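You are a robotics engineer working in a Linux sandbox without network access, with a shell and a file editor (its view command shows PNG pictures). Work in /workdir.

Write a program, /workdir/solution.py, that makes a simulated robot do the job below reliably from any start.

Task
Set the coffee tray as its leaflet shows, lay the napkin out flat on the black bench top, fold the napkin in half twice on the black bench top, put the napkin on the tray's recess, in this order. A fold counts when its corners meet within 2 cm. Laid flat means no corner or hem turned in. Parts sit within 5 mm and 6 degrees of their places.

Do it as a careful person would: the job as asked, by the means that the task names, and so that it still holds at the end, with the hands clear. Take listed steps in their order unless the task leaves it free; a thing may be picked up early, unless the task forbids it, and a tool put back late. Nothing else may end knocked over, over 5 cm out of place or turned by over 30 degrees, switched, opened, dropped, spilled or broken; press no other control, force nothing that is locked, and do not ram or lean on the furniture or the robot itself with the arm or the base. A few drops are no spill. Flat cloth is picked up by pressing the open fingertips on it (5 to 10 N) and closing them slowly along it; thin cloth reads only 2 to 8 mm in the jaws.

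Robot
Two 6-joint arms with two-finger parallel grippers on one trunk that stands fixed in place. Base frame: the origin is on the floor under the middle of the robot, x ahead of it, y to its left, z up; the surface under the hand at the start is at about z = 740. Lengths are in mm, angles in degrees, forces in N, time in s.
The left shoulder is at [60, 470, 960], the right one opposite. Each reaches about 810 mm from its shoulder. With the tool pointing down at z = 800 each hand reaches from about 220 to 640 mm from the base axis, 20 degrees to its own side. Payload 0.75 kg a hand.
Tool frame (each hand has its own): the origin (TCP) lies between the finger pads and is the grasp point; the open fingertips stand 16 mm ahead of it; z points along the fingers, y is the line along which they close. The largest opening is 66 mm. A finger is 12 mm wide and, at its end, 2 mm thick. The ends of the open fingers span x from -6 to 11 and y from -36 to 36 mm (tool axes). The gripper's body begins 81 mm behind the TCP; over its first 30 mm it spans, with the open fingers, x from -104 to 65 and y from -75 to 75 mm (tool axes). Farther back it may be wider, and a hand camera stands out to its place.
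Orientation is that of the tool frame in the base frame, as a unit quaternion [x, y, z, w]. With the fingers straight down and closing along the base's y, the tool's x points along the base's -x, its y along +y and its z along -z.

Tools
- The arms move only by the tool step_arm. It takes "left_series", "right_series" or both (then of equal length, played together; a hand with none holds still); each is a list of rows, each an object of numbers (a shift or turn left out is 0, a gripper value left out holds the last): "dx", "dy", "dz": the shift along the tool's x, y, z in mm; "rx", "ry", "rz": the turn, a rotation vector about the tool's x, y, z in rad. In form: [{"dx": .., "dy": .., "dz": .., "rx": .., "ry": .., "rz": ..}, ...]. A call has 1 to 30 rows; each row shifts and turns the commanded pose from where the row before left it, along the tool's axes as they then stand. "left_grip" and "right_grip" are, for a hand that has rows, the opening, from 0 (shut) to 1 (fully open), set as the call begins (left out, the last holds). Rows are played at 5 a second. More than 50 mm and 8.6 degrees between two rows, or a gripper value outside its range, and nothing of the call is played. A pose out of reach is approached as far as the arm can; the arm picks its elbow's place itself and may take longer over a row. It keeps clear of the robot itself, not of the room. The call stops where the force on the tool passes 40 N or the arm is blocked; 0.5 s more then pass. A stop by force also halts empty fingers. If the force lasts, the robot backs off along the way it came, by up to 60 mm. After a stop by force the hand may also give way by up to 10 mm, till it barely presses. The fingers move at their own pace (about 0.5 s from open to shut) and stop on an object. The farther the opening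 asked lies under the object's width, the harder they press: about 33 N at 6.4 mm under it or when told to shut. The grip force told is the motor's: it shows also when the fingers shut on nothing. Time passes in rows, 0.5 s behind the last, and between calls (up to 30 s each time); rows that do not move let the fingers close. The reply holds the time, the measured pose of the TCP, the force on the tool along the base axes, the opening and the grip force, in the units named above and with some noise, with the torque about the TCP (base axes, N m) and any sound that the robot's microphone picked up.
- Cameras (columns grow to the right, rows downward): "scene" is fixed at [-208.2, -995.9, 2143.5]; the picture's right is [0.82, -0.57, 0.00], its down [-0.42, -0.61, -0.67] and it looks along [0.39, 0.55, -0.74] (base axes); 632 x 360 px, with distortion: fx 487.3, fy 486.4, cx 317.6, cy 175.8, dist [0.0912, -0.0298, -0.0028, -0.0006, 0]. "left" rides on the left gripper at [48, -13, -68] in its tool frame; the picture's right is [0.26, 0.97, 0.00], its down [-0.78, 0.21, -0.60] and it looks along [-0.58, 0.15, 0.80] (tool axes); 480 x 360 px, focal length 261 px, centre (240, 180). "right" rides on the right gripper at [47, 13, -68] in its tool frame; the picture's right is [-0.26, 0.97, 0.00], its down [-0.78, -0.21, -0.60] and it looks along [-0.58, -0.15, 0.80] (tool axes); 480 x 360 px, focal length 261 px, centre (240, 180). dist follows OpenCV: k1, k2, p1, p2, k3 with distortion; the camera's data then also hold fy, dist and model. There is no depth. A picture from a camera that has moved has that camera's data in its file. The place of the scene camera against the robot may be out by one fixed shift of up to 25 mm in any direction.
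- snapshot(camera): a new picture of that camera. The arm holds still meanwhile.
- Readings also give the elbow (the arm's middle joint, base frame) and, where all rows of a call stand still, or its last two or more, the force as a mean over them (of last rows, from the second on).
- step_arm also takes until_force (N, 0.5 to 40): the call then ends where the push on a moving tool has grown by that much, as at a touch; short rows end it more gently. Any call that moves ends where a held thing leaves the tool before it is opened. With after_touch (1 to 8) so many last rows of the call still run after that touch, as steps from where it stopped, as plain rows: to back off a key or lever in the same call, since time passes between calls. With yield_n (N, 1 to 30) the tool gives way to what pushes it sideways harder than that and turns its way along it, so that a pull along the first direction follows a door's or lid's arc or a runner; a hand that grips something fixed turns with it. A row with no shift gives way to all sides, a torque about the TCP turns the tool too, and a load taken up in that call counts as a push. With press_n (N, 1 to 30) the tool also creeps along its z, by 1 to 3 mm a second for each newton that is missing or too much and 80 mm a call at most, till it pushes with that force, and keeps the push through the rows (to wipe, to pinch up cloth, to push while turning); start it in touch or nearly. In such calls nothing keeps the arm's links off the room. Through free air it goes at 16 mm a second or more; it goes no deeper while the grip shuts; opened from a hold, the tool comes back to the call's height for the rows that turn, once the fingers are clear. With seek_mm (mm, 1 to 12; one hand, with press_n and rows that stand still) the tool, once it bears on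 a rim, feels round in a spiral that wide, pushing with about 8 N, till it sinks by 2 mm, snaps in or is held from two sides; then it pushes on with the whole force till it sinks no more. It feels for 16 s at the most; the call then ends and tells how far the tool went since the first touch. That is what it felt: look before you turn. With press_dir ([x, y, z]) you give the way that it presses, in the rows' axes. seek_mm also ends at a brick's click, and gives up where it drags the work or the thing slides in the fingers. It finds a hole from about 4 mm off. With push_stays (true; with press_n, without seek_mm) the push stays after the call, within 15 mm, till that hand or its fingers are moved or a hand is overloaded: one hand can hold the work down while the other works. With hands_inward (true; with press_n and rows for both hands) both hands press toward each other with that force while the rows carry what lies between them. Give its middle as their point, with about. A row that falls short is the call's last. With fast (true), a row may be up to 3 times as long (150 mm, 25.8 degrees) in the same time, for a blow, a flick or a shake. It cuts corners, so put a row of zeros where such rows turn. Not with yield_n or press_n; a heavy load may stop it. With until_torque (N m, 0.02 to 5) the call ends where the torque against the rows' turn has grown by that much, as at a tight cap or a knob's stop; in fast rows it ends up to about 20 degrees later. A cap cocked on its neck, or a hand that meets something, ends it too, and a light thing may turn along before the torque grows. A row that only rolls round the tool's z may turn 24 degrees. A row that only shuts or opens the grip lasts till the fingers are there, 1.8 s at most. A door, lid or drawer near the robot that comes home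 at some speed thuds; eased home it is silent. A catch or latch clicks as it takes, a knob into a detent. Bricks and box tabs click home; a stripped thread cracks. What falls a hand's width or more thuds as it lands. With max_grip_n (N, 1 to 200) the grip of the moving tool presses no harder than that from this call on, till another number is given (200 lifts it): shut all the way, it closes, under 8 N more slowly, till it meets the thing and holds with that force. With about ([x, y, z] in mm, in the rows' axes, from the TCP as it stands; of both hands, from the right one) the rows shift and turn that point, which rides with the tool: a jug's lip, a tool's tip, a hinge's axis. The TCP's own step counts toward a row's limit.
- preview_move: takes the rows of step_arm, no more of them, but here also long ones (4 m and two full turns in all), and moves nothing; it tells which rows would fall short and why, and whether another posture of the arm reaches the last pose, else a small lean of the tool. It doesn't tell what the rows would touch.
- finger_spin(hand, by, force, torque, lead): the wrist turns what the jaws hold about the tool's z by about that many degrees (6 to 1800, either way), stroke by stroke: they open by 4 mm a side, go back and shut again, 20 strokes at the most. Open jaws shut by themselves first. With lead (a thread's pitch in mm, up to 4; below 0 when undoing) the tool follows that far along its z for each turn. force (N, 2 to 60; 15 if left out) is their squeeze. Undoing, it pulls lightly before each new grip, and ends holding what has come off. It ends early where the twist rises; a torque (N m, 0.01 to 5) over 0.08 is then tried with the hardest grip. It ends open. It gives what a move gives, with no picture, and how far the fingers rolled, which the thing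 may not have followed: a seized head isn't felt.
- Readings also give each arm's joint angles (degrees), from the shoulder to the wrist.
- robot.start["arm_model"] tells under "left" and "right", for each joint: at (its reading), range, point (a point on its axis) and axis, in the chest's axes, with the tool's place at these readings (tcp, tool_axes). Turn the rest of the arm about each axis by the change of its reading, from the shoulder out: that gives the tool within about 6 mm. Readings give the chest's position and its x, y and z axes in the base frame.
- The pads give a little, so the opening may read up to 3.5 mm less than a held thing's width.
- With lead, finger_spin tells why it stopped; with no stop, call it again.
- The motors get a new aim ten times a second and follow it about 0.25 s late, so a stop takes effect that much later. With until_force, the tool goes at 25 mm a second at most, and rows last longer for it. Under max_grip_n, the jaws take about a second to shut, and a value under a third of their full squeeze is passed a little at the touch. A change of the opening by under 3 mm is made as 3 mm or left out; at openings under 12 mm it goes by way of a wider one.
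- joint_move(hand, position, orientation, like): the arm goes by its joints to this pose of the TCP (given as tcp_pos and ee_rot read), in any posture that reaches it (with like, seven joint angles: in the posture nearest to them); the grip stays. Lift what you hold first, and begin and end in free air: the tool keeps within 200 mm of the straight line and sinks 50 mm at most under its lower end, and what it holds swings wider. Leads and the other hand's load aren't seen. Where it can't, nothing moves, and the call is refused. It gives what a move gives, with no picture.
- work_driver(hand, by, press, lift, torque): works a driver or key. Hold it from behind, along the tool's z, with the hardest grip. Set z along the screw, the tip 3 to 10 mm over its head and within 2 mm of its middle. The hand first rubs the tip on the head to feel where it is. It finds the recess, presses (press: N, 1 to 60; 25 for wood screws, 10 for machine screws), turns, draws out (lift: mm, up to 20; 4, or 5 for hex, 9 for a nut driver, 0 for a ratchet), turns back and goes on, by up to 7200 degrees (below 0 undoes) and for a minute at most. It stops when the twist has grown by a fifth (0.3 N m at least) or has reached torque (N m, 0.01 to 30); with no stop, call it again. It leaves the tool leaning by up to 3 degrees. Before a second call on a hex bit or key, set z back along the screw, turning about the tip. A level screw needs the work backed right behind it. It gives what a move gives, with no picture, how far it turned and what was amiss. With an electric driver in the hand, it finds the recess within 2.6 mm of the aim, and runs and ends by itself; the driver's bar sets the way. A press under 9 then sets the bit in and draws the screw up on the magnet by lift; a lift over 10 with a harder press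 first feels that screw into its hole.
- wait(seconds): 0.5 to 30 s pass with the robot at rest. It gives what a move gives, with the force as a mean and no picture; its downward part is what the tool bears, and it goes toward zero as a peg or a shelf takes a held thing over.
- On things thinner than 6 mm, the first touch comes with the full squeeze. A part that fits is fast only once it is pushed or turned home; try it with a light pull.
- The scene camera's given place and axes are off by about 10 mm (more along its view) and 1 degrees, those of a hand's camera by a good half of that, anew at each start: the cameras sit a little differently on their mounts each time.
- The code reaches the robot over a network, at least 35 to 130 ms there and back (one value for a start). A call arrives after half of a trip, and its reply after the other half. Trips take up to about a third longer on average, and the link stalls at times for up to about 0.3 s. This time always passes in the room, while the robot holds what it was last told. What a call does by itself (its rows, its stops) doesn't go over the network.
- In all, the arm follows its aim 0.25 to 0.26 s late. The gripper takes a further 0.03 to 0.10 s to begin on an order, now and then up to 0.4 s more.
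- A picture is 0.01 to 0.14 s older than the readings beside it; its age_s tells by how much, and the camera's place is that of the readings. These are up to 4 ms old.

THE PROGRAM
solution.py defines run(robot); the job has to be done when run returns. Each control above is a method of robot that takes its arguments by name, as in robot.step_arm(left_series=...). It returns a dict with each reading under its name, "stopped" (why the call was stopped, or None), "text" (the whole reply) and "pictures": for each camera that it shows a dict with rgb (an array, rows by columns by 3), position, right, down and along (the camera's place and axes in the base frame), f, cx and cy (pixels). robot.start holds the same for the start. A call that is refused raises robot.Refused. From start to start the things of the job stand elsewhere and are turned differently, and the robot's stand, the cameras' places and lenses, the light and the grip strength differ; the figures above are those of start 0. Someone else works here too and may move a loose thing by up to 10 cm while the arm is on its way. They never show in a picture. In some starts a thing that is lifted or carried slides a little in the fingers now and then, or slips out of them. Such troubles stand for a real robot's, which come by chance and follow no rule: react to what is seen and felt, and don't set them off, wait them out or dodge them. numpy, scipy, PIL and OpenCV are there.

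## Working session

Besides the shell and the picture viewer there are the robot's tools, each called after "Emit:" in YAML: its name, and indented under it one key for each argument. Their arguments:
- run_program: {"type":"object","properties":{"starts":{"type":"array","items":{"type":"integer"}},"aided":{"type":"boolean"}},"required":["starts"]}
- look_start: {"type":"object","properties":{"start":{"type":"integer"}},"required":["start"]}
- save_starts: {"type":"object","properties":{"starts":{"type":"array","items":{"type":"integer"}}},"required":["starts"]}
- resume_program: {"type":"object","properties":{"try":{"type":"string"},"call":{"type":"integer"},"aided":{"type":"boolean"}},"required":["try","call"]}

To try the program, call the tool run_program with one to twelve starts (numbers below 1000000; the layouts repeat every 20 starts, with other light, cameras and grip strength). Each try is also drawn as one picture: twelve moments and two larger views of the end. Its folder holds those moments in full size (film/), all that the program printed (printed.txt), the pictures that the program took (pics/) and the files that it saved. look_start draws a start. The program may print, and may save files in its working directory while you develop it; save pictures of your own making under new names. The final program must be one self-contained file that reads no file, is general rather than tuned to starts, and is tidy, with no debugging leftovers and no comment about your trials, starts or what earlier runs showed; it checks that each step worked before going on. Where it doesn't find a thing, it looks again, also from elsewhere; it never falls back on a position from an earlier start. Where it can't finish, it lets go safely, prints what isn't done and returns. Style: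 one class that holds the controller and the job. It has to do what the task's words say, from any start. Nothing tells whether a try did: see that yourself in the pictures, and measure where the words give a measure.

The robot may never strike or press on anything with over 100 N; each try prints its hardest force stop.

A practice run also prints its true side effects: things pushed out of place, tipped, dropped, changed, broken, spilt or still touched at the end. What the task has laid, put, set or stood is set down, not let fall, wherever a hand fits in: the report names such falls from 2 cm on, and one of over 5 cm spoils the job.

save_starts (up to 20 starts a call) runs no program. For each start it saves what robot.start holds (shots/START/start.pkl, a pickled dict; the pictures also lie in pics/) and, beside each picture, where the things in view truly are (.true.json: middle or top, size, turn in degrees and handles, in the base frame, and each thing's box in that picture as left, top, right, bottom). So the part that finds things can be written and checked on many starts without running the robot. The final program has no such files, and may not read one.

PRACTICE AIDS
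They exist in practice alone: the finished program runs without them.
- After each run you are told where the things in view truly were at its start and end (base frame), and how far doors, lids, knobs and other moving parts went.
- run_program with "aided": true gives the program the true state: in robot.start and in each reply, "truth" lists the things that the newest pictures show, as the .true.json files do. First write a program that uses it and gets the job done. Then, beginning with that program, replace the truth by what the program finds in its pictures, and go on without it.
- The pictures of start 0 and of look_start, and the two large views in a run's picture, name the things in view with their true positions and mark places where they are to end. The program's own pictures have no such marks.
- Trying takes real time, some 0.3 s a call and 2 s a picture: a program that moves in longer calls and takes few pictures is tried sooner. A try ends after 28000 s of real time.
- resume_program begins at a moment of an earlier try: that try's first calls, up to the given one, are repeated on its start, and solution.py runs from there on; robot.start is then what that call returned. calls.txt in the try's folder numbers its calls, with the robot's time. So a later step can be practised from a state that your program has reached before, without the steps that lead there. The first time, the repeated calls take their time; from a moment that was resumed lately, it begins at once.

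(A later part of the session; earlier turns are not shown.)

```bash
cd /workdir && cat src/65_spread.py
```

```text
    # ---------------------------------------------------------------- taking hold of the napkin

    @staticmethod
    def corner_flaw(corner):
        """How unlike a true, flat corner of the napkin a corner of its outline is."""
        return min(abs(corner.angle - 89) + 3 * corner.blunt + 0.4 * max(0, 90 - min(corner.runs)), 70)

    @staticmethod
    def hold_point(corner, deeper=0.0):
        """Where both fingers land on the cloth at a corner."""
        return corner.tip + (np.clip(28 / np.tan(np.radians(corner.angle / 2)), 28, 36) + deeper) * corner.inward

    def within_reach(self, hand, corner, askew=90.0):
        pose = self.pinch_pose(hand, self.hold_point(corner), bearing(corner.inward))
        return pose is not None and abs(wrap(pose[0] - bearing(corner.inward), 180)) <= askew

    def corner_near(self, outline, spot):
        return min(self.napkin_corners(outline), key=lambda c: length(c.tip - spot) + self.corner_flaw(c), default=None)

    def take_corner(self, hand, place):
        """Looks at a place from near by, and pinches the napkin at the corner that lies there."""
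        for attempt in range(3):
            outline = self.outline_near(hand, place, 270 + 30 * attempt)
            corners = [c for c in self.napkin_corners(outline) if length(c.tip - place) < 45] if outline else []
            corners = [c for c in corners if self.within_reach(hand, c)]
            if corners:
                corner = min(corners, key=lambda c: length(c.tip - place) + 0.3 * self.corner_flaw(c))
                place = corner.tip
                self.log("corner", hand, (corner.tip - self.on_bench(0, 0))[:2].round(), round(corner.angle), corner.runs, round(self.corner_flaw(corner))) #DEV
                if self.pinch(hand, self.hold_point(corner, 4.0 * attempt), bearing(corner.inward), 36 + 4 * attempt, 6 + attempt):
                    return True
                self.let_go(hand)
        return False

    def present(self, outline):
        """Shifts the napkin until the right hand can pinch its near right corner; gives the outline then, or None."""
        for _ in range(4):
            corner = self.corner_near(outline, self.on_bench(0, 20))
            if corner is None:
                return None
            nearest = self.to_tray(outline.points, self.bench)[:, 0].min() - BENCH_FREE[0, 0]
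            if nearest > -8 and self.within_reach("right", corner, 40):
                return outline
            shift = self.on_bench(15, 25) - corner.tip
            shift[0] = max(shift[0], 5 - nearest)
            self.log("present", shift.round()) #DEV
            if not self.shift_napkin(outline, shift):
                return None
            outline = self.survey_napkin()
        return None

    def take_two_corners(self, outline, toward):
        """Pinches the near right corner with the right hand, and with the left the corner that lies that way from it."""
        first = self.corner_near(outline, self.on_bench(0, 20))
        second = self.corner_near(outline, first.tip + NAPKIN * direction(toward))
        if not 150 < length(second.tip - first.tip) < NAPKIN + 25:
            return False
        self.use("right")
        return self.take_corner("right", first.tip) and self.take_corner("left", second.tip)

    def home(self):
        """The place on the bench (u, v) where the right hand best holds the napkin's near right corner."""
        v = np.clip(95 - self.on_bench(0, 0)[1], 30, 85)
        return min(45, v - 4), v

    def lift_napkin(self, outline):
        """Hangs the napkin up high from the left hand, by its best corner or else by its middle."""
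        corners = [c for c in sorted(self.napkin_corners(outline), key=self.corner_flaw) if self.within_reach("left", c)]
        holds = [(self.hold_point(c), bearing(c.inward)) for c in corners[:2]] + [(outline.middle, -45.0)]
        top = self.on_bench(100, np.clip(155 - self.on_bench(0, 0)[1], 45, 150), 680)
        for point, inward in holds:
            self.log("kite", (point - self.on_bench(0, 0))[:2].round()); self.tell("from", point) #DEV
            if self.pinch("left", point, inward, 38, 7):
                self.carry({"left": [(point + 70 * UP, inward), (at_height(0.5 * (point + top), BENCH_Z + 400), inward),
                                     (top, bearing(top - self.shoulder("left")))]}, step=32, rest=3)
                if self.holds_cloth("left"):
                    return True
            self.let_go("left")
        return False

    def lowest_corner(self):
        """Where the napkin's lowest corner hangs under the left hand, as the right hand sees it from two sides; or None."""
        top, slabs, offsets = self.tip("left"), [], []
        for aside in (22, -22):
            axes = tool_axes(bearing(top - self.shoulder("right")) + aside, 48)
            self.swing_to("right", self.aim("right", top - 330 * UP, 310, axes), axes, gap=OPENING, rest=3)
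            view = self.snap("right")
            across = np.cross(UP, unit(at_height(top - view.eye, 0)))
            grid = top - np.arange(130.0, 460.0)[:, None, None] * UP + np.arange(-150.0, 150.0)[:, None] * across
            red, green, blue = np.moveaxis(self.from_above(view, view.rgb * view.free[..., None], grid) + 8, -1, 0)
            cloth = ndimage.binary_opening((np.log(red / green) > 0.3) & (np.log(red / blue) > 0.55), iterations=1)
            labels = ndimage.label(cloth)[0]
            sizes = np.bincount(labels[:60].ravel(), minlength=2)[1:]
            rows, columns = np.nonzero(labels == 1 + sizes.argmax())
            self.draw_air(view, grid, rows, columns) #DEV
            if sizes.max() < 400:
                return None
            low = rows > rows.max() - 22
            ray = unit(grid[rows.max() - 16, int(columns[low].mean())] - view.eye)
            slabs.append(np.eye(3) - np.outer(ray, ray))
            offsets.append(slabs[-1] @ view.eye)
        point = np.linalg.solve(sum(slabs), sum(offsets))
        self.log("lowest", (point - top).round(), round(length(slabs[0] @ point - offsets[0]), 1)); self.tell("low", point) #DEV
        return point if length((point - top)[:2]) < 120 and length(slabs[0] @ point - offsets[0]) < 9 else None

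    def catch_corner(self):
        """Takes the hanging napkin's lowest corner with the right hand, from below."""
        for attempt in range(3):
            point = self.lowest_corner()
            if point is not None:
                way, top = bearing(point - self.shoulder("right")), self.tip("left")
                beyond = length((point - self.shoulder("right"))[:2]) - 720
                if beyond > 15:
                    self.carry({"left": [(top - beyond * direction(way), self.heading["left"] - self.twist["left"])]}, rest=3)
                point, axes = point + self.tip("left") - top, tool_axes(way, 125)
                at = point - 4 * axes[:, 2] + 4 * attempt * UP
                if self.take_posture("right", self.joints_for("right", at - 55 * axes[:, 2] - 10 * UP, axes)):
                    self.line_to("right", at, axes, step=14, rest=2)
                    self.settle("right", at, axes, within=(3.0, 2.0, 4.0), tries=2)
                    self.set_gap("right", 0)
                    self.log("caught", self.gap["right"], (self.pose("right")[0] - at).round(1), round(length(self.tip("left") - at))); self.tell("caught", at) #DEV
                    self.peek("caught", "right") #DEV
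                    self.heading["right"], self.twist["right"] = way, 0.0
                    self.span = length(self.tip("left") - self.tip("right"))
                    self.line_to("left", self.pose("left")[0] - 50 * UP)
                    self.take_posture("right", self.joints_for("right", *self.leaning("right", point - 20 * UP, way)))
                    self.log("caught2", self.gap["right"]); self.tell("caught2", self.tip("right")) #DEV
                    if self.holds_cloth("right"):
                        return True
                    self.line_to("left", self.pose("left")[0] + 50 * UP)
            self.carry({"left": [(self.tip("left"), self.heading["left"] - self.twist["left"] + 60)]}, rest=3)
        return False

    def offered_corner(self, outline):
        """The best of the clean corners that the right hand can pinch; or None."""
        corners = [c for c in self.napkin_corners(outline) if self.corner_flaw(c) < 18
                   and abs(wrap(bearing(c.inward) - 45)) < 50 and self.within_reach("right", c, 30)]
        return min(corners, key=self.corner_flaw, default=None)

    def take_outermost(self, outline, way):
        """Pinches with the left hand the corner that stands out farthest along a bearing."""
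        anchor = at_height(self.tip("right"), BENCH_Z)
        corners = [c for c in self.napkin_corners(outline) if length(c.tip - anchor) > 165 and self.within_reach("left", c)]
        corners.sort(key=lambda c: 0.7 * self.corner_flaw(c) - c.tip @ direction(way))
        self.draw("holds", outline, corners, marks=[c.tip for c in corners[:1]]) #DEV
        return any(self.take_corner("left", corner.tip) for corner in corners[:2])

    # ---------------------------------------------------------------- laying the napkin flat

    def hoist(self, spacing, stroke, inward):
        """Lifts the napkin with both hands, and leads the right hand through a stroke with the left one beside it.

        A row of the stroke holds u, v, the height and the bearing of the left hand.  `inward` gives, for the right and
        the left hand, the angle from that bearing at which the cloth leaves it.
        """
        left, right = self.tip("left"), self.tip("right")
        line = stroke[0][3] + wrap(bearing(left - right) - stroke[0][3])
        first = np.r_[(right - self.on_bench(0, 0))[:2], stroke[0][2], line]
        ways = {"right": [], "left": []}
        for u, v, z, line in [*np.linspace(first, stroke[0], 2 + int(abs(line - stroke[0][3]) / 25)), *stroke[1:]]:
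            position, axes = self.leaning("right", self.on_bench(u, v, z), line + inward[0] + self.twist["right"])
            ways["right"].append((position + axes @ TIP, line + inward[0]))
            ways["left"].append((position + axes @ TIP + spacing * direction(line), line + inward[1]))
        self.carry(ways, rest=1)
        return all(map(self.holds_cloth, SIDE))

    def farthest(self, way):
        """How far from its home the right hand can carry the hanging napkin along a bearing."""
        for run in range(330, 0, -10):
            tip = self.on_bench(*self.home(), 300) + run * direction(way)
            if length(tip - self.shoulder("right")) < 792:
                return run

    def stretch(self, side, spacing):
        """Hangs the napkin between the hands and draws them apart until it is taut; gives their distance then, or None."""
        (u, v), line = self.home(), 64.0
        if not self.hoist(spacing, [(u + 30, v + 10, 330, line)], (-30.0 * side, -150.0 * side)):
            return None
        pulls = []
        while all(map(self.holds_cloth, SIDE)):
            self.slide("left", 14 * direction(line), step=7, rest=1)
            pulls.append(-direction(line) @ self.reply["left_ft_force"])
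            span = length(self.tip("left") - self.tip("right"))
            self.log("pull", round(span), round(pulls[-1], 1), round(direction(line) @ self.reply["right_ft_force"], 1), self.gap) #DEV
            if pulls[-1] > min(pulls) + 1.3 or span > 385 or len(pulls) > 20:
                self.peek("taut", "right"); self.peek("taut"); self.tell("taut", self.tip("right")) #DEV
                return span - 5
        return None

    def lay_down(self, side, span):
        """Lays the napkin down toward the robot (side 1) or the tray (side -1); gives the bearing of the line between the hands.

        The right hand holds the near right corner, and the left one a place `span` from it.
        """
        (u, v), way = self.home(), 45.0 - 45 * side
        splay = np.interp(span, (280, 350), (45.0, 17.0))
        drop = np.interp(span, (120, 256, 340), (350, 295, 230))
        far = min(self.farthest(way), drop + 15)
        end = max(drop - far, 12.0)
        stroke = [(far - 60, drop + 30), (far, drop + 8), (far, drop), (far, drop - 5), (far - 50, drop - 55)]
        stroke += [(30, 12), (0, 6)] if end < 40 else [(0, end)] + [(0, 25)] * (side > 0)
        self.log("LAY", "toward" if side > 0 else "sideways", round(span), self.gap) #DEV
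        rows = [(*([u, v] + run * direction(way)[:2]), z, 45 + side * splay) for run, z in stroke]
        self.hoist(span, rows, (-side * splay, side * (splay - 180)))
        if rows[-1][2] > 15:
            self.carry({"left": [(at_height(self.tip("left"), BENCH_Z + 8) - 20 * direction(way), self.heading["left"] - self.twist["left"])]})
        self.tell("laid", self.on_bench(0, 0)) #DEV
        return 45 + side * splay

    def open_out(self, side, spacing):
        """Hangs and lays the napkin by each hem of the corner that the right hand holds, in turn.

        The hem that has hung free lies clean, so the left hand's hold moves out to the neighbouring corners.
        """
        for turns_left in range(6, -1, -1):
            span = self.stretch(side, spacing)
            if span is None:
                return
            line = self.lay_down(side, span)
            self.put_down(["left"])
            outline = self.survey_napkin()
            if not self.holds_cloth("right") or side > 0 and (outline.share > 0.8 or turns_left == 0):
                return
            if not self.take_outermost(outline, line - side * np.interp(span, (280, 350), (125, 90))):
                return
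            self.tell("hold", self.tip("left")) #DEV
            side, spacing = -side, length((self.tip("left") - self.tip("right"))[:2]) - 15

    def faults(self, outline):
        """For each corner from the near right one anticlockwise, and the hem after it: above 1 where it is not flat."""
        tips, corners = self.frame_of(outline).tips, []
        hems = length(np.roll(tips, -1, 0) - tips)
        local = outline.points[:, None] - tips
        along = unit(np.roll(tips, -1, 0) - tips)
        inside, share = np.cross(along, local)[..., 2], np.sum(along * local, -1) / hems
        sags = np.where((inside < 70) & (share > 0.25) & (share < 0.75), inside, 0).max(0)
        for tip in tips:
            corner = self.corner_near(outline, tip)
            corners.append(max(abs(corner.angle - 89) / 14, corner.blunt / 6) if corner and length(corner.tip - tip) < 15 else 3.0)
        self.log("faults %.2f" % outline.share, np.round(corners, 1), hems.round(), sags.round(), length(tips[:2] - tips[2:]).round()) #DEV
        return np.array(corners), np.maximum((NAPKIN - hems) / 16, sags / 9)

    def smooth_out(self, outline):
        """Draws the napkin's corners outward one by one; gives its outline, and whether it lies flat."""
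        drawn, best, idle = np.zeros(4), 0.0, 0
        while True:
            corners, hems = self.faults(outline)
            edges = self.to_tray(outline.points, self.bench)[:, :2].min(0) - BENCH_FREE[0]
            if max(*corners, *hems) < 1 and outline.share > 0.94 and edges.min() > -3:
                return outline, True
            best, idle = (outline.share, 0) if outline.share > best + 0.01 else (best, idle + 1)
            if idle > (3 if best > 0.92 else 1):
                return outline, False
            frame = self.frame_of(outline)
            ends = self.to_tray(frame.tips + 20 * frame.outward, self.bench)[:, :2] - BENCH_FREE[0]
            cramped = (ends.min(1) < 2) | (ends[:, 1] > 375)
            short = (np.sqrt(2) * NAPKIN - length(frame.tips - np.roll(frame.tips, 2, 0))) / 15
            need = np.minimum(corners, 3) + 0.5 * (hems + np.roll(hems, 1)) + short
            k = int(np.argmax(need - 1.5 * drawn))
            k = next((j % 4 for j in (k, k + 2, k + 1, k + 3) if not cramped[j % 4]), k)
            drawn[k] += 1
            self.log("DRAG", k, need.round(1), cramped * 1) #DEV
            self.drag(frame.tips[k] - 18 * frame.outward[k], 26 * frame.outward[k], 30.0)
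            outline = self.survey_napkin()

    def lay_flat(self):
        """Works the napkin until it lies flat, and gives its outline."""
        resumed = False
        for attempt in range(24):
            self.put_down()
            self.slant["right"] = 0
            outline = self.survey_napkin()
            self.mark("c%d" % self.robot.n) #DEV
            if outline.share > 0.78:
                outline, flat = self.smooth_out(outline)
                if flat:
                    return outline
            corner = self.offered_corner(outline)
            resumed = bool(corner and outline.share > 0.55 and not resumed)
            self.slant["right"] = 28
            if resumed:
                self.use("right")
                if self.take_corner("right", corner.tip) and self.take_outermost(outline, 135):
                    self.open_out(1, length(self.tip("left") - self.tip("right")) - 15)
            elif self.lift_napkin(outline) and self.catch_corner():
                self.open_out(1, self.span - 35)
        raise self.Trouble("the napkin could not be laid flat")
```

```bash
cd /workdir && cat src/00_head.py src/05_helpers.py src/10_arm.py
```

```text
"""Sets the coffee tray, then spreads the napkin, folds it twice and lays it in the tray's recess.

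Lengths are in mm and angles in degrees.  Poses are (position, rotation matrix) in the base frame.
The tray doubles as a calibration target: every picture of it refines a model of each arm's errors.
"""
import itertools
from types import SimpleNamespace as Record

import cv2
import numpy as np
from scipy import ndimage
from scipy.spatial.transform import Rotation

UP = np.array([0.0, 0.0, 1.0])
SIDE = {"left": -1, "right": 1}
OTHER = {"left": "right", "right": "left"}

# Arm: link lengths, joint limits kept a little inside the true ones, and the joints' softness.
UPPER_ARM, ELBOW_OFFSET, FOREARM, HAND = 300.0, 60.0, 300.0, 200.0
JOINT_LOW = np.array([-100.0, -60.0, 27.0, -150.0, 12.0, -168.0])
JOINT_HIGH = np.array([100.0, 70.5, 160.0, 150.0, 120.0, 168.0])
COMPLIANCE = np.array([1.0, 0.19, 0.21, 3.0, 1.2, 3.0])  # degrees per N m
STAND_X = 256.0  # how near a low gripper's body may come to the robot's stand
FREE_FORCE = 2.0  # the upward force that friction makes a hand read on its way down

# Gripper, in the tool frame; a finger's y counts outward from half the opening.
OPENING = 66.0
GRIP = 20.0  # squeeze on the parts, N
TIP = np.array([2.5, 0.0, 16.5])
FINGER_SECTIONS = ((17.0, -2.0, 8.0, 0.0, 2.5), (-36.0, -24.0, 27.0, 4.0, 26.0), (-70.0, -22.0, 22.0, 4.0, 27.0))
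BODY_BOXES = (((-23, -76, -99), (21, 76, -75)), ((15, -26, -96), (68, 26, -66)), ((-118, -23, -138), (-20, 23, -95)),
              ((-40, -32, -230), (32, 32, -95)))

# Spread of the arm errors: joint offsets, base shift, base lean, camera shift, camera turn.
ERROR_SPREAD = np.array([0.7, 0.7, 1.0, 2.5, 2.0, 2.0, 5, 5, 3, 0.35, 0.35, 5, 5, 5, 0.8, 0.8, 0.8])
ERRORS = {"left": np.arange(17), "right": np.arange(17, 34)}
TRAY_POSE = np.arange(34, 37)

# Tray, in its own frame: u points from the recess to the seats, v to the left.
BENCH_Z, RECESS_Z, PLATE_Z, RIM_Z = 740.0, 748.0, 755.0, 758.0
TRAY_HALF = np.array([172.0, 115.0])
PLATE_U, RECESS_U = 26.0, -69.0
SEATS = {"glass": (132.5, 72.8, 21.1), "dish": (132.5, 0.0, 25.6), "pumpkin": (132.5, -72.8, 23.1),
         "pot": (61.7, 72.8, 25.4), "jug": (61.7, 0.0, 19.6), "saucer": (61.7, -72.8, 27.4)}

# The parts in the leaflet's order.
#   rim: height, then the radii of the edges seen there; bulge: half height of a rounded body; skirt: a disc's thickness
#   hue: log(R/G), log(G/B) and log brightness against the bench; patch: the radii between which that colour shows
#   grip: width, fingertips' height and pad depth of the hold; lug: reach and radius of a handle or spout
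#   on: the part that carries it; foot: the height of its foot when set; yaw and period: its turn when set
PARTS = {name: Record(**{"bulge": 0.0, "skirt": 0.0, "lug": None, "on": None, "foot": RECESS_Z, "yaw": None, "period": 360.0, **spec})
         for name, spec in dict(
    glass=dict(radius=23.0, height=72.0, rim=(72.0, 21.3, 23.1), hue=(0.0, 0.0, 0.1), patch=(0, 20), grip=(45, 51, 9)),
    dish=dict(radius=24.5, height=12.0, rim=(11.5, 22.0, 24.8), hue=(0.23, 0.8, 0.4), patch=(0, 22), grip=(49, 5.5, 3)),
    candle=dict(radius=19.0, height=22.0, rim=(22.0, 19.1), hue=(0.02, 0.08, 1.1), patch=(0, 18), grip=(38, 11, 5),
                on="dish", foot=752.0),
    pumpkin=dict(radius=25.5, height=46.0, rim=(19.0, 25.0), hue=(0.55, 0.85, 0.45), patch=(6, 22), grip=(49, 13, 6),
                 bulge=21.0, yaw=0.0, period=36.0),
    pot=dict(radius=25.0, height=38.0, rim=(38.0, 22.0, 24.8), hue=(0.42, 0.1, 0.2), patch=(22.5, 25), grip=(49, 19, 9)),
    lid=dict(radius=26.0, height=26.0, rim=(12.0, 26.0), hue=(0.15, 0.24, 0.65), patch=(0, 24), grip=(17, 16, 4),
             skirt=4.0, on="pot", foot=779.0),
    jug=dict(radius=20.5, height=52.0, rim=(52.0, 15.0, 18.3), hue=(0.02, 0.08, 1.0), patch=(15, 18), grip=(36.5, 36, 12),
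             lug=(18.0, 6.0), yaw=90.0),
    saucer=dict(radius=29.0, height=16.0, rim=(16.0, 29.1), hue=(0.02, 0.08, 1.0), patch=(0, 28), grip=(57, 9, 4)),
    cup=dict(radius=26.5, height=50.0, rim=(50.0, 23.8, 26.7), hue=(-0.22, 0.14, 0.2), patch=(24, 26.5), grip=(53, 31, 9),
             lug=(35.0, 9.0), yaw=-90.0, on="saucer", foot=753.0),
).items()}

HEADINGS, TILTS = np.arange(-180.0, 180.0, 6.0), np.arange(-42.0, 52.0, 3.0)  # the holds that are tried

# The bench in the frame of the tray as first seen: where parts may stand and where the napkin has room (each as near
# right and far left corner), the wall, the two leaning leaflets (foot, end, side) and the next table's things.
PARTS_AREA = np.array([[-215.0, -312.0], [350.0, 115.0]])
BENCH_FREE = np.array([[-205.0, 117.0], [222.0, 500.0]])
WALL_U = 378.0
LEAFLETS = ((218.0, 90.0, 1), (170.0, -308.0, -1))
CLUTTER_V, CLUTTER_Z = -335.0, 772.0

NAPKIN = 296.0  # side

def turn(axis, degrees):
    """Rotation matrix about the x, y or z axis."""
    c, s = np.cos(np.radians(degrees)), np.sin(np.radians(degrees))
    if axis == "x":
        return np.array([[1, 0, 0], [0, c, -s], [0, s, c]])
    if axis == "y":
        return np.array([[c, 0, s], [0, 1, 0], [-s, 0, c]])
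    return np.array([[c, -s, 0], [s, c, 0], [0, 0, 1]])


def spin(vector):
    """Rotation matrix of a rotation vector in degrees."""
    return cv2.Rodrigues(np.radians(np.asarray(vector, float)))[0]


def spin_vector(matrix):
    return np.degrees(Rotation.from_matrix(matrix).as_rotvec())


def tool_axes(heading, tilt=0.0):
    """Tool orientation whose camera looks toward `heading`; a positive tilt leans the fingers that way."""
    return turn("z", heading) @ turn("y", 180.0 - tilt)


def wrap(degrees, period=360.0):
    return (degrees + period / 2) % period - period / 2


def bearing(vector):
    return np.degrees(np.arctan2(vector[1], vector[0]))


def direction(degrees):
    """Level unit vector (or vectors) at the given bearing."""
    a = np.radians(degrees)
    return np.stack([np.cos(a), np.sin(a), np.zeros_like(a)], -1)


def length(vectors):
    return np.linalg.norm(vectors, axis=-1)


def unit(vectors):
    return vectors / np.maximum(length(vectors), 1e-9)[..., None]


def at_height(point, z):
    return np.array([point[0], point[1], z], float)


def at_height_all(points, z):
    return points * [1, 1, 0] + z * UP


def box_corners(low, high):
    return np.array(np.meshgrid(*zip(low, high), indexing="ij"), float).reshape(3, -1).T


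def sample(image, pixels, outside=0.0):
    """Bilinear samples of an image at an array of (column, row) positions."""
    flat = np.clip(pixels, -1e4, 1e4).reshape(-1, pixels.shape[-2], 2).astype(np.float32)
    values = cv2.remap(image, flat, None, cv2.INTER_LINEAR, borderValue=(outside,) * 4)
    return values.reshape(pixels.shape[:-1] + image.shape[2:])


class CoffeeTrayJob:
    """Controller of the two arms, and the job that it does."""

    class Trouble(Exception):
        """A step that cannot be finished."""

    def __init__(self, robot):
        self.robot = robot
        self.reading, self.gap, self.command, self.mount = {}, {}, {}, {}
        self.note(robot.start)
        for hand in SIDE:
            position, axes = self.command[hand] = self.reading[hand]
            eye, eye_axes = self.given_pose(robot.start["pictures"][hand])
            self.mount[hand] = axes.T @ (eye - position), axes.T @ eye_axes
        self.estimate = np.zeros(37)
        self.sightings = []
        self.trace = [] #DEV
        self.covariance = np.eye(34) #DEV
        self.parts, self.heading, self.twist, self.skins = {}, {}, {}, {}
        self.slant = dict.fromkeys(SIDE, 0)
        self.done = []
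        self.friction = {hand: np.zeros((2, 6)) for hand in SIDE}
        self.adrift = set()

    # ---------------------------------------------------------------- kinematics

    @staticmethod
    def shoulder(hand):
        return np.array([60.0, -470.0 * SIDE[hand], 960.0])

    def forward(self, hand, q):
        """Tool pose of the ideal arm."""
        side = SIDE[hand]
        axes = turn("z", side * q[0]) @ turn("y", q[1])
        position = self.shoulder(hand) + axes @ [ELBOW_OFFSET, 0.0, UPPER_ARM]
        axes = axes @ turn("y", q[2])
        position = position + FOREARM * axes[:, 2]
        axes = axes @ turn("z", side * q[3]) @ turn("y", q[4]) @ turn("z", side * q[5])
        return position + HAND * axes[:, 2], axes

    def inverse(self, hand, position, axes):
        """Joint angles of the ideal arm, elbow up; a pose out of reach gives the stretched arm."""
        side, upper = SIDE[hand], np.hypot(ELBOW_OFFSET, UPPER_ARM)
        wrist = position - HAND * axes[:, 2] - self.shoulder(hand)
        bend = np.arccos(np.clip((wrist @ wrist - upper ** 2 - FOREARM ** 2) / (2 * upper * FOREARM), -1, 1))
        crook = np.arctan2(ELBOW_OFFSET, UPPER_ARM)
        lean = np.arctan2(np.hypot(*wrist[:2]), wrist[2])
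        lean -= np.arctan2(FOREARM * np.sin(bend), upper + FOREARM * np.cos(bend))
        swing = np.arctan2(wrist[1], wrist[0])
        m = (turn("z", np.degrees(swing)) @ turn("y", np.degrees(lean + bend))).T @ axes
        q = np.degrees([side * swing, lean - crook, bend + crook, side * np.arctan2(m[1, 2], m[0, 2]),
                        np.arccos(np.clip(m[2, 2], -1, 1)), side * np.arctan2(m[2, 1], -m[2, 0])])
        if abs(q[3]) > 160:  # the wrist bends back rather than roll over
            q[3:] = wrap(q[3] + 180), -q[4], wrap(q[5] + 180)
        return q

    def true_pose(self, hand, q, errors=None):
        """Where the tool really is when the joints read q."""
        errors = self.estimate[ERRORS[hand]] if errors is None else errors
        position, axes = self.forward(hand, q + errors[:6])
        lean, base = spin([errors[9], errors[10], 0.0]), self.shoulder(hand)
        return base + errors[6:9] + lean @ (position - base), lean @ axes

    def joints_for(self, hand, position, axes):
        """The joint readings at which the tool really has this pose."""
        errors = self.estimate[ERRORS[hand]]
        lean, base = spin([errors[9], errors[10], 0.0]), self.shoulder(hand)
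        return self.inverse(hand, base + lean.T @ (position - base - errors[6:9]), lean.T @ axes) - errors[:6]

    def reaches(self, hand, position, axes, margin=0.0):
        """Whether the joints allow this pose, with the gripper clear of the robot's stand."""
        q = self.joints_for(hand, position, axes)
        x, _, z = self.forward(hand, q)[0] - 100 * axes[:, 2]
        clear = z > 1000 or x > STAND_X - 0.45 * max(z - 857, 0)
        return bool(clear and np.all(q > JOINT_LOW + margin) and np.all(q < JOINT_HIGH - margin))

    def joints(self, hand):
        return self.inverse(hand, *self.reading[hand])

    def pose(self, hand):
        return self.true_pose(hand, self.joints(hand))

    def camera_on_tool(self, hand, errors=None):
        errors = self.estimate[ERRORS[hand]] if errors is None else errors
        return self.mount[hand][0] + errors[11:14], spin(errors[14:17]) @ self.mount[hand][1]

    # ---------------------------------------------------------------- motion

    def note(self, reply):
        for hand in SIDE:
            axes = Rotation.from_quat(reply[hand + "_ee_rot"]).as_matrix()
            self.reading[hand] = np.array(reply[hand + "_tcp_pos"], float), axes
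            self.gap[hand] = reply[hand + "_finger_gap"]
        self.reply = reply

    def dead_band(self, hand, q):
        """Middle and half width of the range in which a joint's command may lie off its angle at rest."""
        upper, fore, tool = np.sin(np.radians([q[1] + 11.3, q[1] + q[2], q[1] + q[2] + q[4]]))
        weight = 6.2 * upper + 3.6 * fore + 0.65 * tool + 0.12  # rough torque at the shoulder, N m
        low, high = self.friction[hand]
        half = np.array([0.1, 0.45 + 0.05 * weight, 0.3, 0.15, 0.2, 0.2])
        return (np.array([0.0, -0.1 - 0.15 * weight, -0.25, 0.0, 0.0, 0.0]) + (high + low) / 2,
                np.maximum(half + (high - low) / 2, 0.4 * half))

    def play(self, aims, gap=None, step=48.0, **options):
        """Sends each hand in `aims` through its commanded joint angles; tells whether no stop came."""
        rows, poses = {hand: [] for hand in aims}, {hand: [self.command[hand]] for hand in aims}
        for postures in zip(*aims.values()):
            moves = []
            for hand, q in zip(aims, postures):
                (position, axes), (goal, goal_axes) = poses[hand][-1], self.forward(hand, q)
                moves.append((goal - position, spin_vector(axes.T @ goal_axes)))
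            count = int(max(max(1, np.ceil(length(a) / step), np.ceil(length(b) / 8.4)) for a, b in moves))
            for hand, (shift, rotation) in zip(aims, moves):
                for _ in range(count):
                    position, axes = poses[hand][-1]
                    values = np.r_[axes.T @ shift, np.radians(rotation)] / count
                    rows[hand].append(dict(zip(("dx", "dy", "dz", "rx", "ry", "rz"), values.tolist())))
                    poses[hand].append((position + shift / count, axes @ spin(rotation / count)))
        if gap is not None:
            options.update({hand + "_grip": float(np.clip(gap / OPENING, 0, 1)) for hand in aims})
        for first in range(0, max(map(len, rows.values())), 30):
            series = {hand + "_series": rows[hand][first:first + 30] for hand in aims}
            self.note(self.robot.step_arm(**series, **options))
            if self.reply["stopped"] or any("out of reach" in key for key in self.reply):
                self.command.update({hand: self.reading[hand] for hand in aims})
                self.adrift.update(aims)
                self.log("STOPPED", self.reply["stopped"], [v for k, v in self.reply.items() if "out of reach" in k]) #DEV
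                return False
            self.command.update({hand: poses[hand][:first + 31][-1] for hand in aims})
        return True

    def give(self, hand, q, force):
        """Angles by which the soft joints must be led for the fingertips to exert this force."""
        poses = [self.forward(hand, q + 0.01 * e) for e in np.vstack([np.zeros(6), np.eye(6)])]
        tips = np.array([position + axes @ TIP for position, axes in poses])
        return COMPLIANCE * ((tips[1:] - tips[0]) @ force) / np.radians(0.01) / 1000

    def follow(self, paths, rest=0, **options):
        """Moves each hand through the joint angles of its path, leading each joint by its friction.

        `rest` more rows let the arm come to a stand, and the friction is learnt from where it does.
        """
        aims, ways = {hand: [] for hand in paths}, {}
        for hand, path in paths.items():
            if hand in self.adrift and self.tip(hand)[2] > RIM_Z + 60:
                self.take_posture(hand, self.joints(hand))
            first = before = self.joints(hand)
            middle, half = self.dead_band(hand, before)
            drag = np.clip((self.inverse(hand, *self.command[hand]) - before - middle) / half, -1, 1)
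            for q in path + path[-1:] * rest:
                middle, half = self.dead_band(hand, q)
                drag = np.clip(drag + (q - before) / 0.12, -1, 1)
                aims[hand].append(q + middle + half * drag)
                before = q
            ways[hand] = np.where((before - first) * drag > 1.0, np.trunc(drag), 0)
        if not self.play(aims, **options):
            return False
        for hand, way in ways.items():
            if rest and hand not in self.adrift and self.tip(hand)[2] > BENCH_Z + 10:
                short = np.clip(paths[hand][-1] - self.joints(hand), -0.6, 0.6)
                self.friction[hand] += 0.3 * short * np.array([way < 0, way > 0])
        return True

    def bear_down(self, hand, force, floor, tries=5):
        """Leads the fingertips down until they press with this force; `floor` is where they should touch."""
        felt = self.reply[hand + "_ft_force"][2] - FREE_FORCE
        for _ in range(tries):
            q, (position, axes) = self.joints(hand), self.pose(hand)
            air = np.clip(self.tip(hand)[2] - floor, 0, 8) if felt < 2.5 else 0.0
            lead = self.joints_for(hand, position - air * UP, axes) - q + self.give(hand, q, (felt - force) * UP)
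            aim = self.inverse(hand, *self.command[hand]) + lead
            if not self.play({hand: [aim, aim, aim]}):
                return False
            felt = self.reply.get(hand + "_mean force", self.reply[hand + "_ft_force"])[2] - FREE_FORCE
            if felt > force - 1.5:
                return True
        return False

    def straight(self, hand, start, goal, step):
        """Joint angles along the straight line between two tool poses."""
        rotation = spin_vector(start[1].T @ goal[1])
        count = int(max(1, np.ceil(length(goal[0] - start[0]) / step), np.ceil(length(rotation) / 7.0)))
        return [self.joints_for(hand, start[0] + (goal[0] - start[0]) * t, start[1] @ spin(rotation * t))
                for t in np.arange(1, count + 1) / count]

    def sweep(self, hand, start, goal, step=38.0):
        """Joint angles evenly spaced between two postures."""
        ways = [self.forward(hand, start + (goal - start) * t) for t in np.linspace(0, 1, 5)]
        travel = sum(length(b[0] - a[0]) for a, b in zip(ways, ways[1:]))
        turning = sum(length(spin_vector(a[1].T @ b[1])) for a, b in zip(ways, ways[1:]))
        count = int(max(1, np.ceil(travel / step), np.ceil(turning / 7.2)))
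        return [start + (goal - start) * t for t in np.arange(1, count + 1) / count]

    def line_to(self, hand, position, axes=None, step=25.0, **options):
        start = self.pose(hand)
        goal = np.asarray(position, float), start[1] if axes is None else axes
        return self.follow({hand: self.straight(hand, start, goal, step)}, **options)

    def swing_to(self, hand, position, axes, **options):
        """Takes an empty hand to a pose by its joints, arching over what stands in the way."""
        start, goal = self.joints(hand), self.joints_for(hand, np.asarray(position, float), axes)
        path = self.sweep(hand, start, goal)
        share = np.arange(1, len(path) + 1) / len(path)

        def room(q):
            pose = self.true_pose(hand, q)
            return min(self.clearance(*pose, OPENING), self.room_beside(hand, *pose))

        least = min(25.0, room(start) - 2, room(goal) - 2)
        arches = [list(path - np.outer(np.sqrt(4 * share * (1 - share)), [0, arch, 0, 0, 0, 0])) for arch in range(0, 31, 5)]
        clear = next((arch for arch in arches if all(room(q) > least for q in arch)), None)
        if not clear: self.log("NO ARCH", hand, [round(min(map(room, arch))) for arch in arches], round(least)) #DEV
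        return self.follow({hand: clear or max(arches, key=lambda arch: min(map(room, arch)))}, **options)

    def set_gap(self, hand, gap, **options):
        return self.play({hand: [self.inverse(hand, *self.command[hand])]}, gap=gap, **options)

    def take_posture(self, hand, q):
        """Commands joint angles outright, which also makes the commanded pose known after a stop."""
        position, axes = self.forward(hand, q + self.dead_band(hand, q)[0])
        try:
            self.note(self.robot.joint_move(hand=hand, position=position.tolist(), like=np.insert(q, 2, 0).tolist(),
                                            orientation=Rotation.from_matrix(axes).as_quat().tolist()))
            self.command[hand] = self.reading[hand] if self.reply["stopped"] else (position, axes)
            self.adrift.discard(hand)
            return not self.reply["stopped"]
        except self.robot.Refused as refusal:
            self.log("REFUSED", refusal) #DEV
            return False

    def settle(self, hand, position, axes, point=np.zeros(3), within=(0.8, 1.5, 1.0), tries=6):
        """Works a point of the tool onto its place against the joints' friction.

        `within` holds the level distance, the height and the angle that may remain.
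        """
        scale, boldness, step = np.repeat(within, (2, 1, 3)), np.full(6, 0.7), np.zeros(6)

        def miss(q):
            now, now_axes = self.true_pose(hand, q)
            return np.r_[now + now_axes @ point - position - axes @ point, spin_vector(now_axes @ axes.T)] / scale

        for attempt in range(tries + 1):
            q = self.joints(hand)
            left = miss(q)
            self.trace.append(left * scale) #DEV
            if max(length(left[:2]), abs(left[2]), length(left[3:])) < 1:
                return True
            slopes = np.array([miss(q + 0.01 * e) - left for e in np.eye(6)]).T / 0.01
            before, step = step, -np.linalg.solve(slopes.T @ slopes + np.diag([1, 8, 3, 1, 1, 1]), slopes.T @ left)
            boldness[step * before < -0.01] *= 0.6
            aim = self.inverse(hand, *self.command[hand])
            middle, half = self.dead_band(hand, q)
            slack = np.maximum(half - np.sign(step) * (aim - q - middle), 0) * (np.abs(step) > 0.25 * half)
            if attempt == tries or not self.play({hand: [aim + step + boldness * np.sign(step) * slack] * 4}):
                return False

    def park(self, hand):
        position = np.array([270.0, -440.0 * SIDE[hand], 1020.0])
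        for _ in range(3):
            if length(self.pose(hand)[0] - position) < 40 or self.swing_to(hand, position, tool_axes(0)):
                return
            self.line_to(hand, self.pose(hand)[0] + [0, -70 * SIDE[hand], 20])

    def use(self, hand):
        """Gives one hand the whole bench."""
        self.park(OTHER[hand])
```

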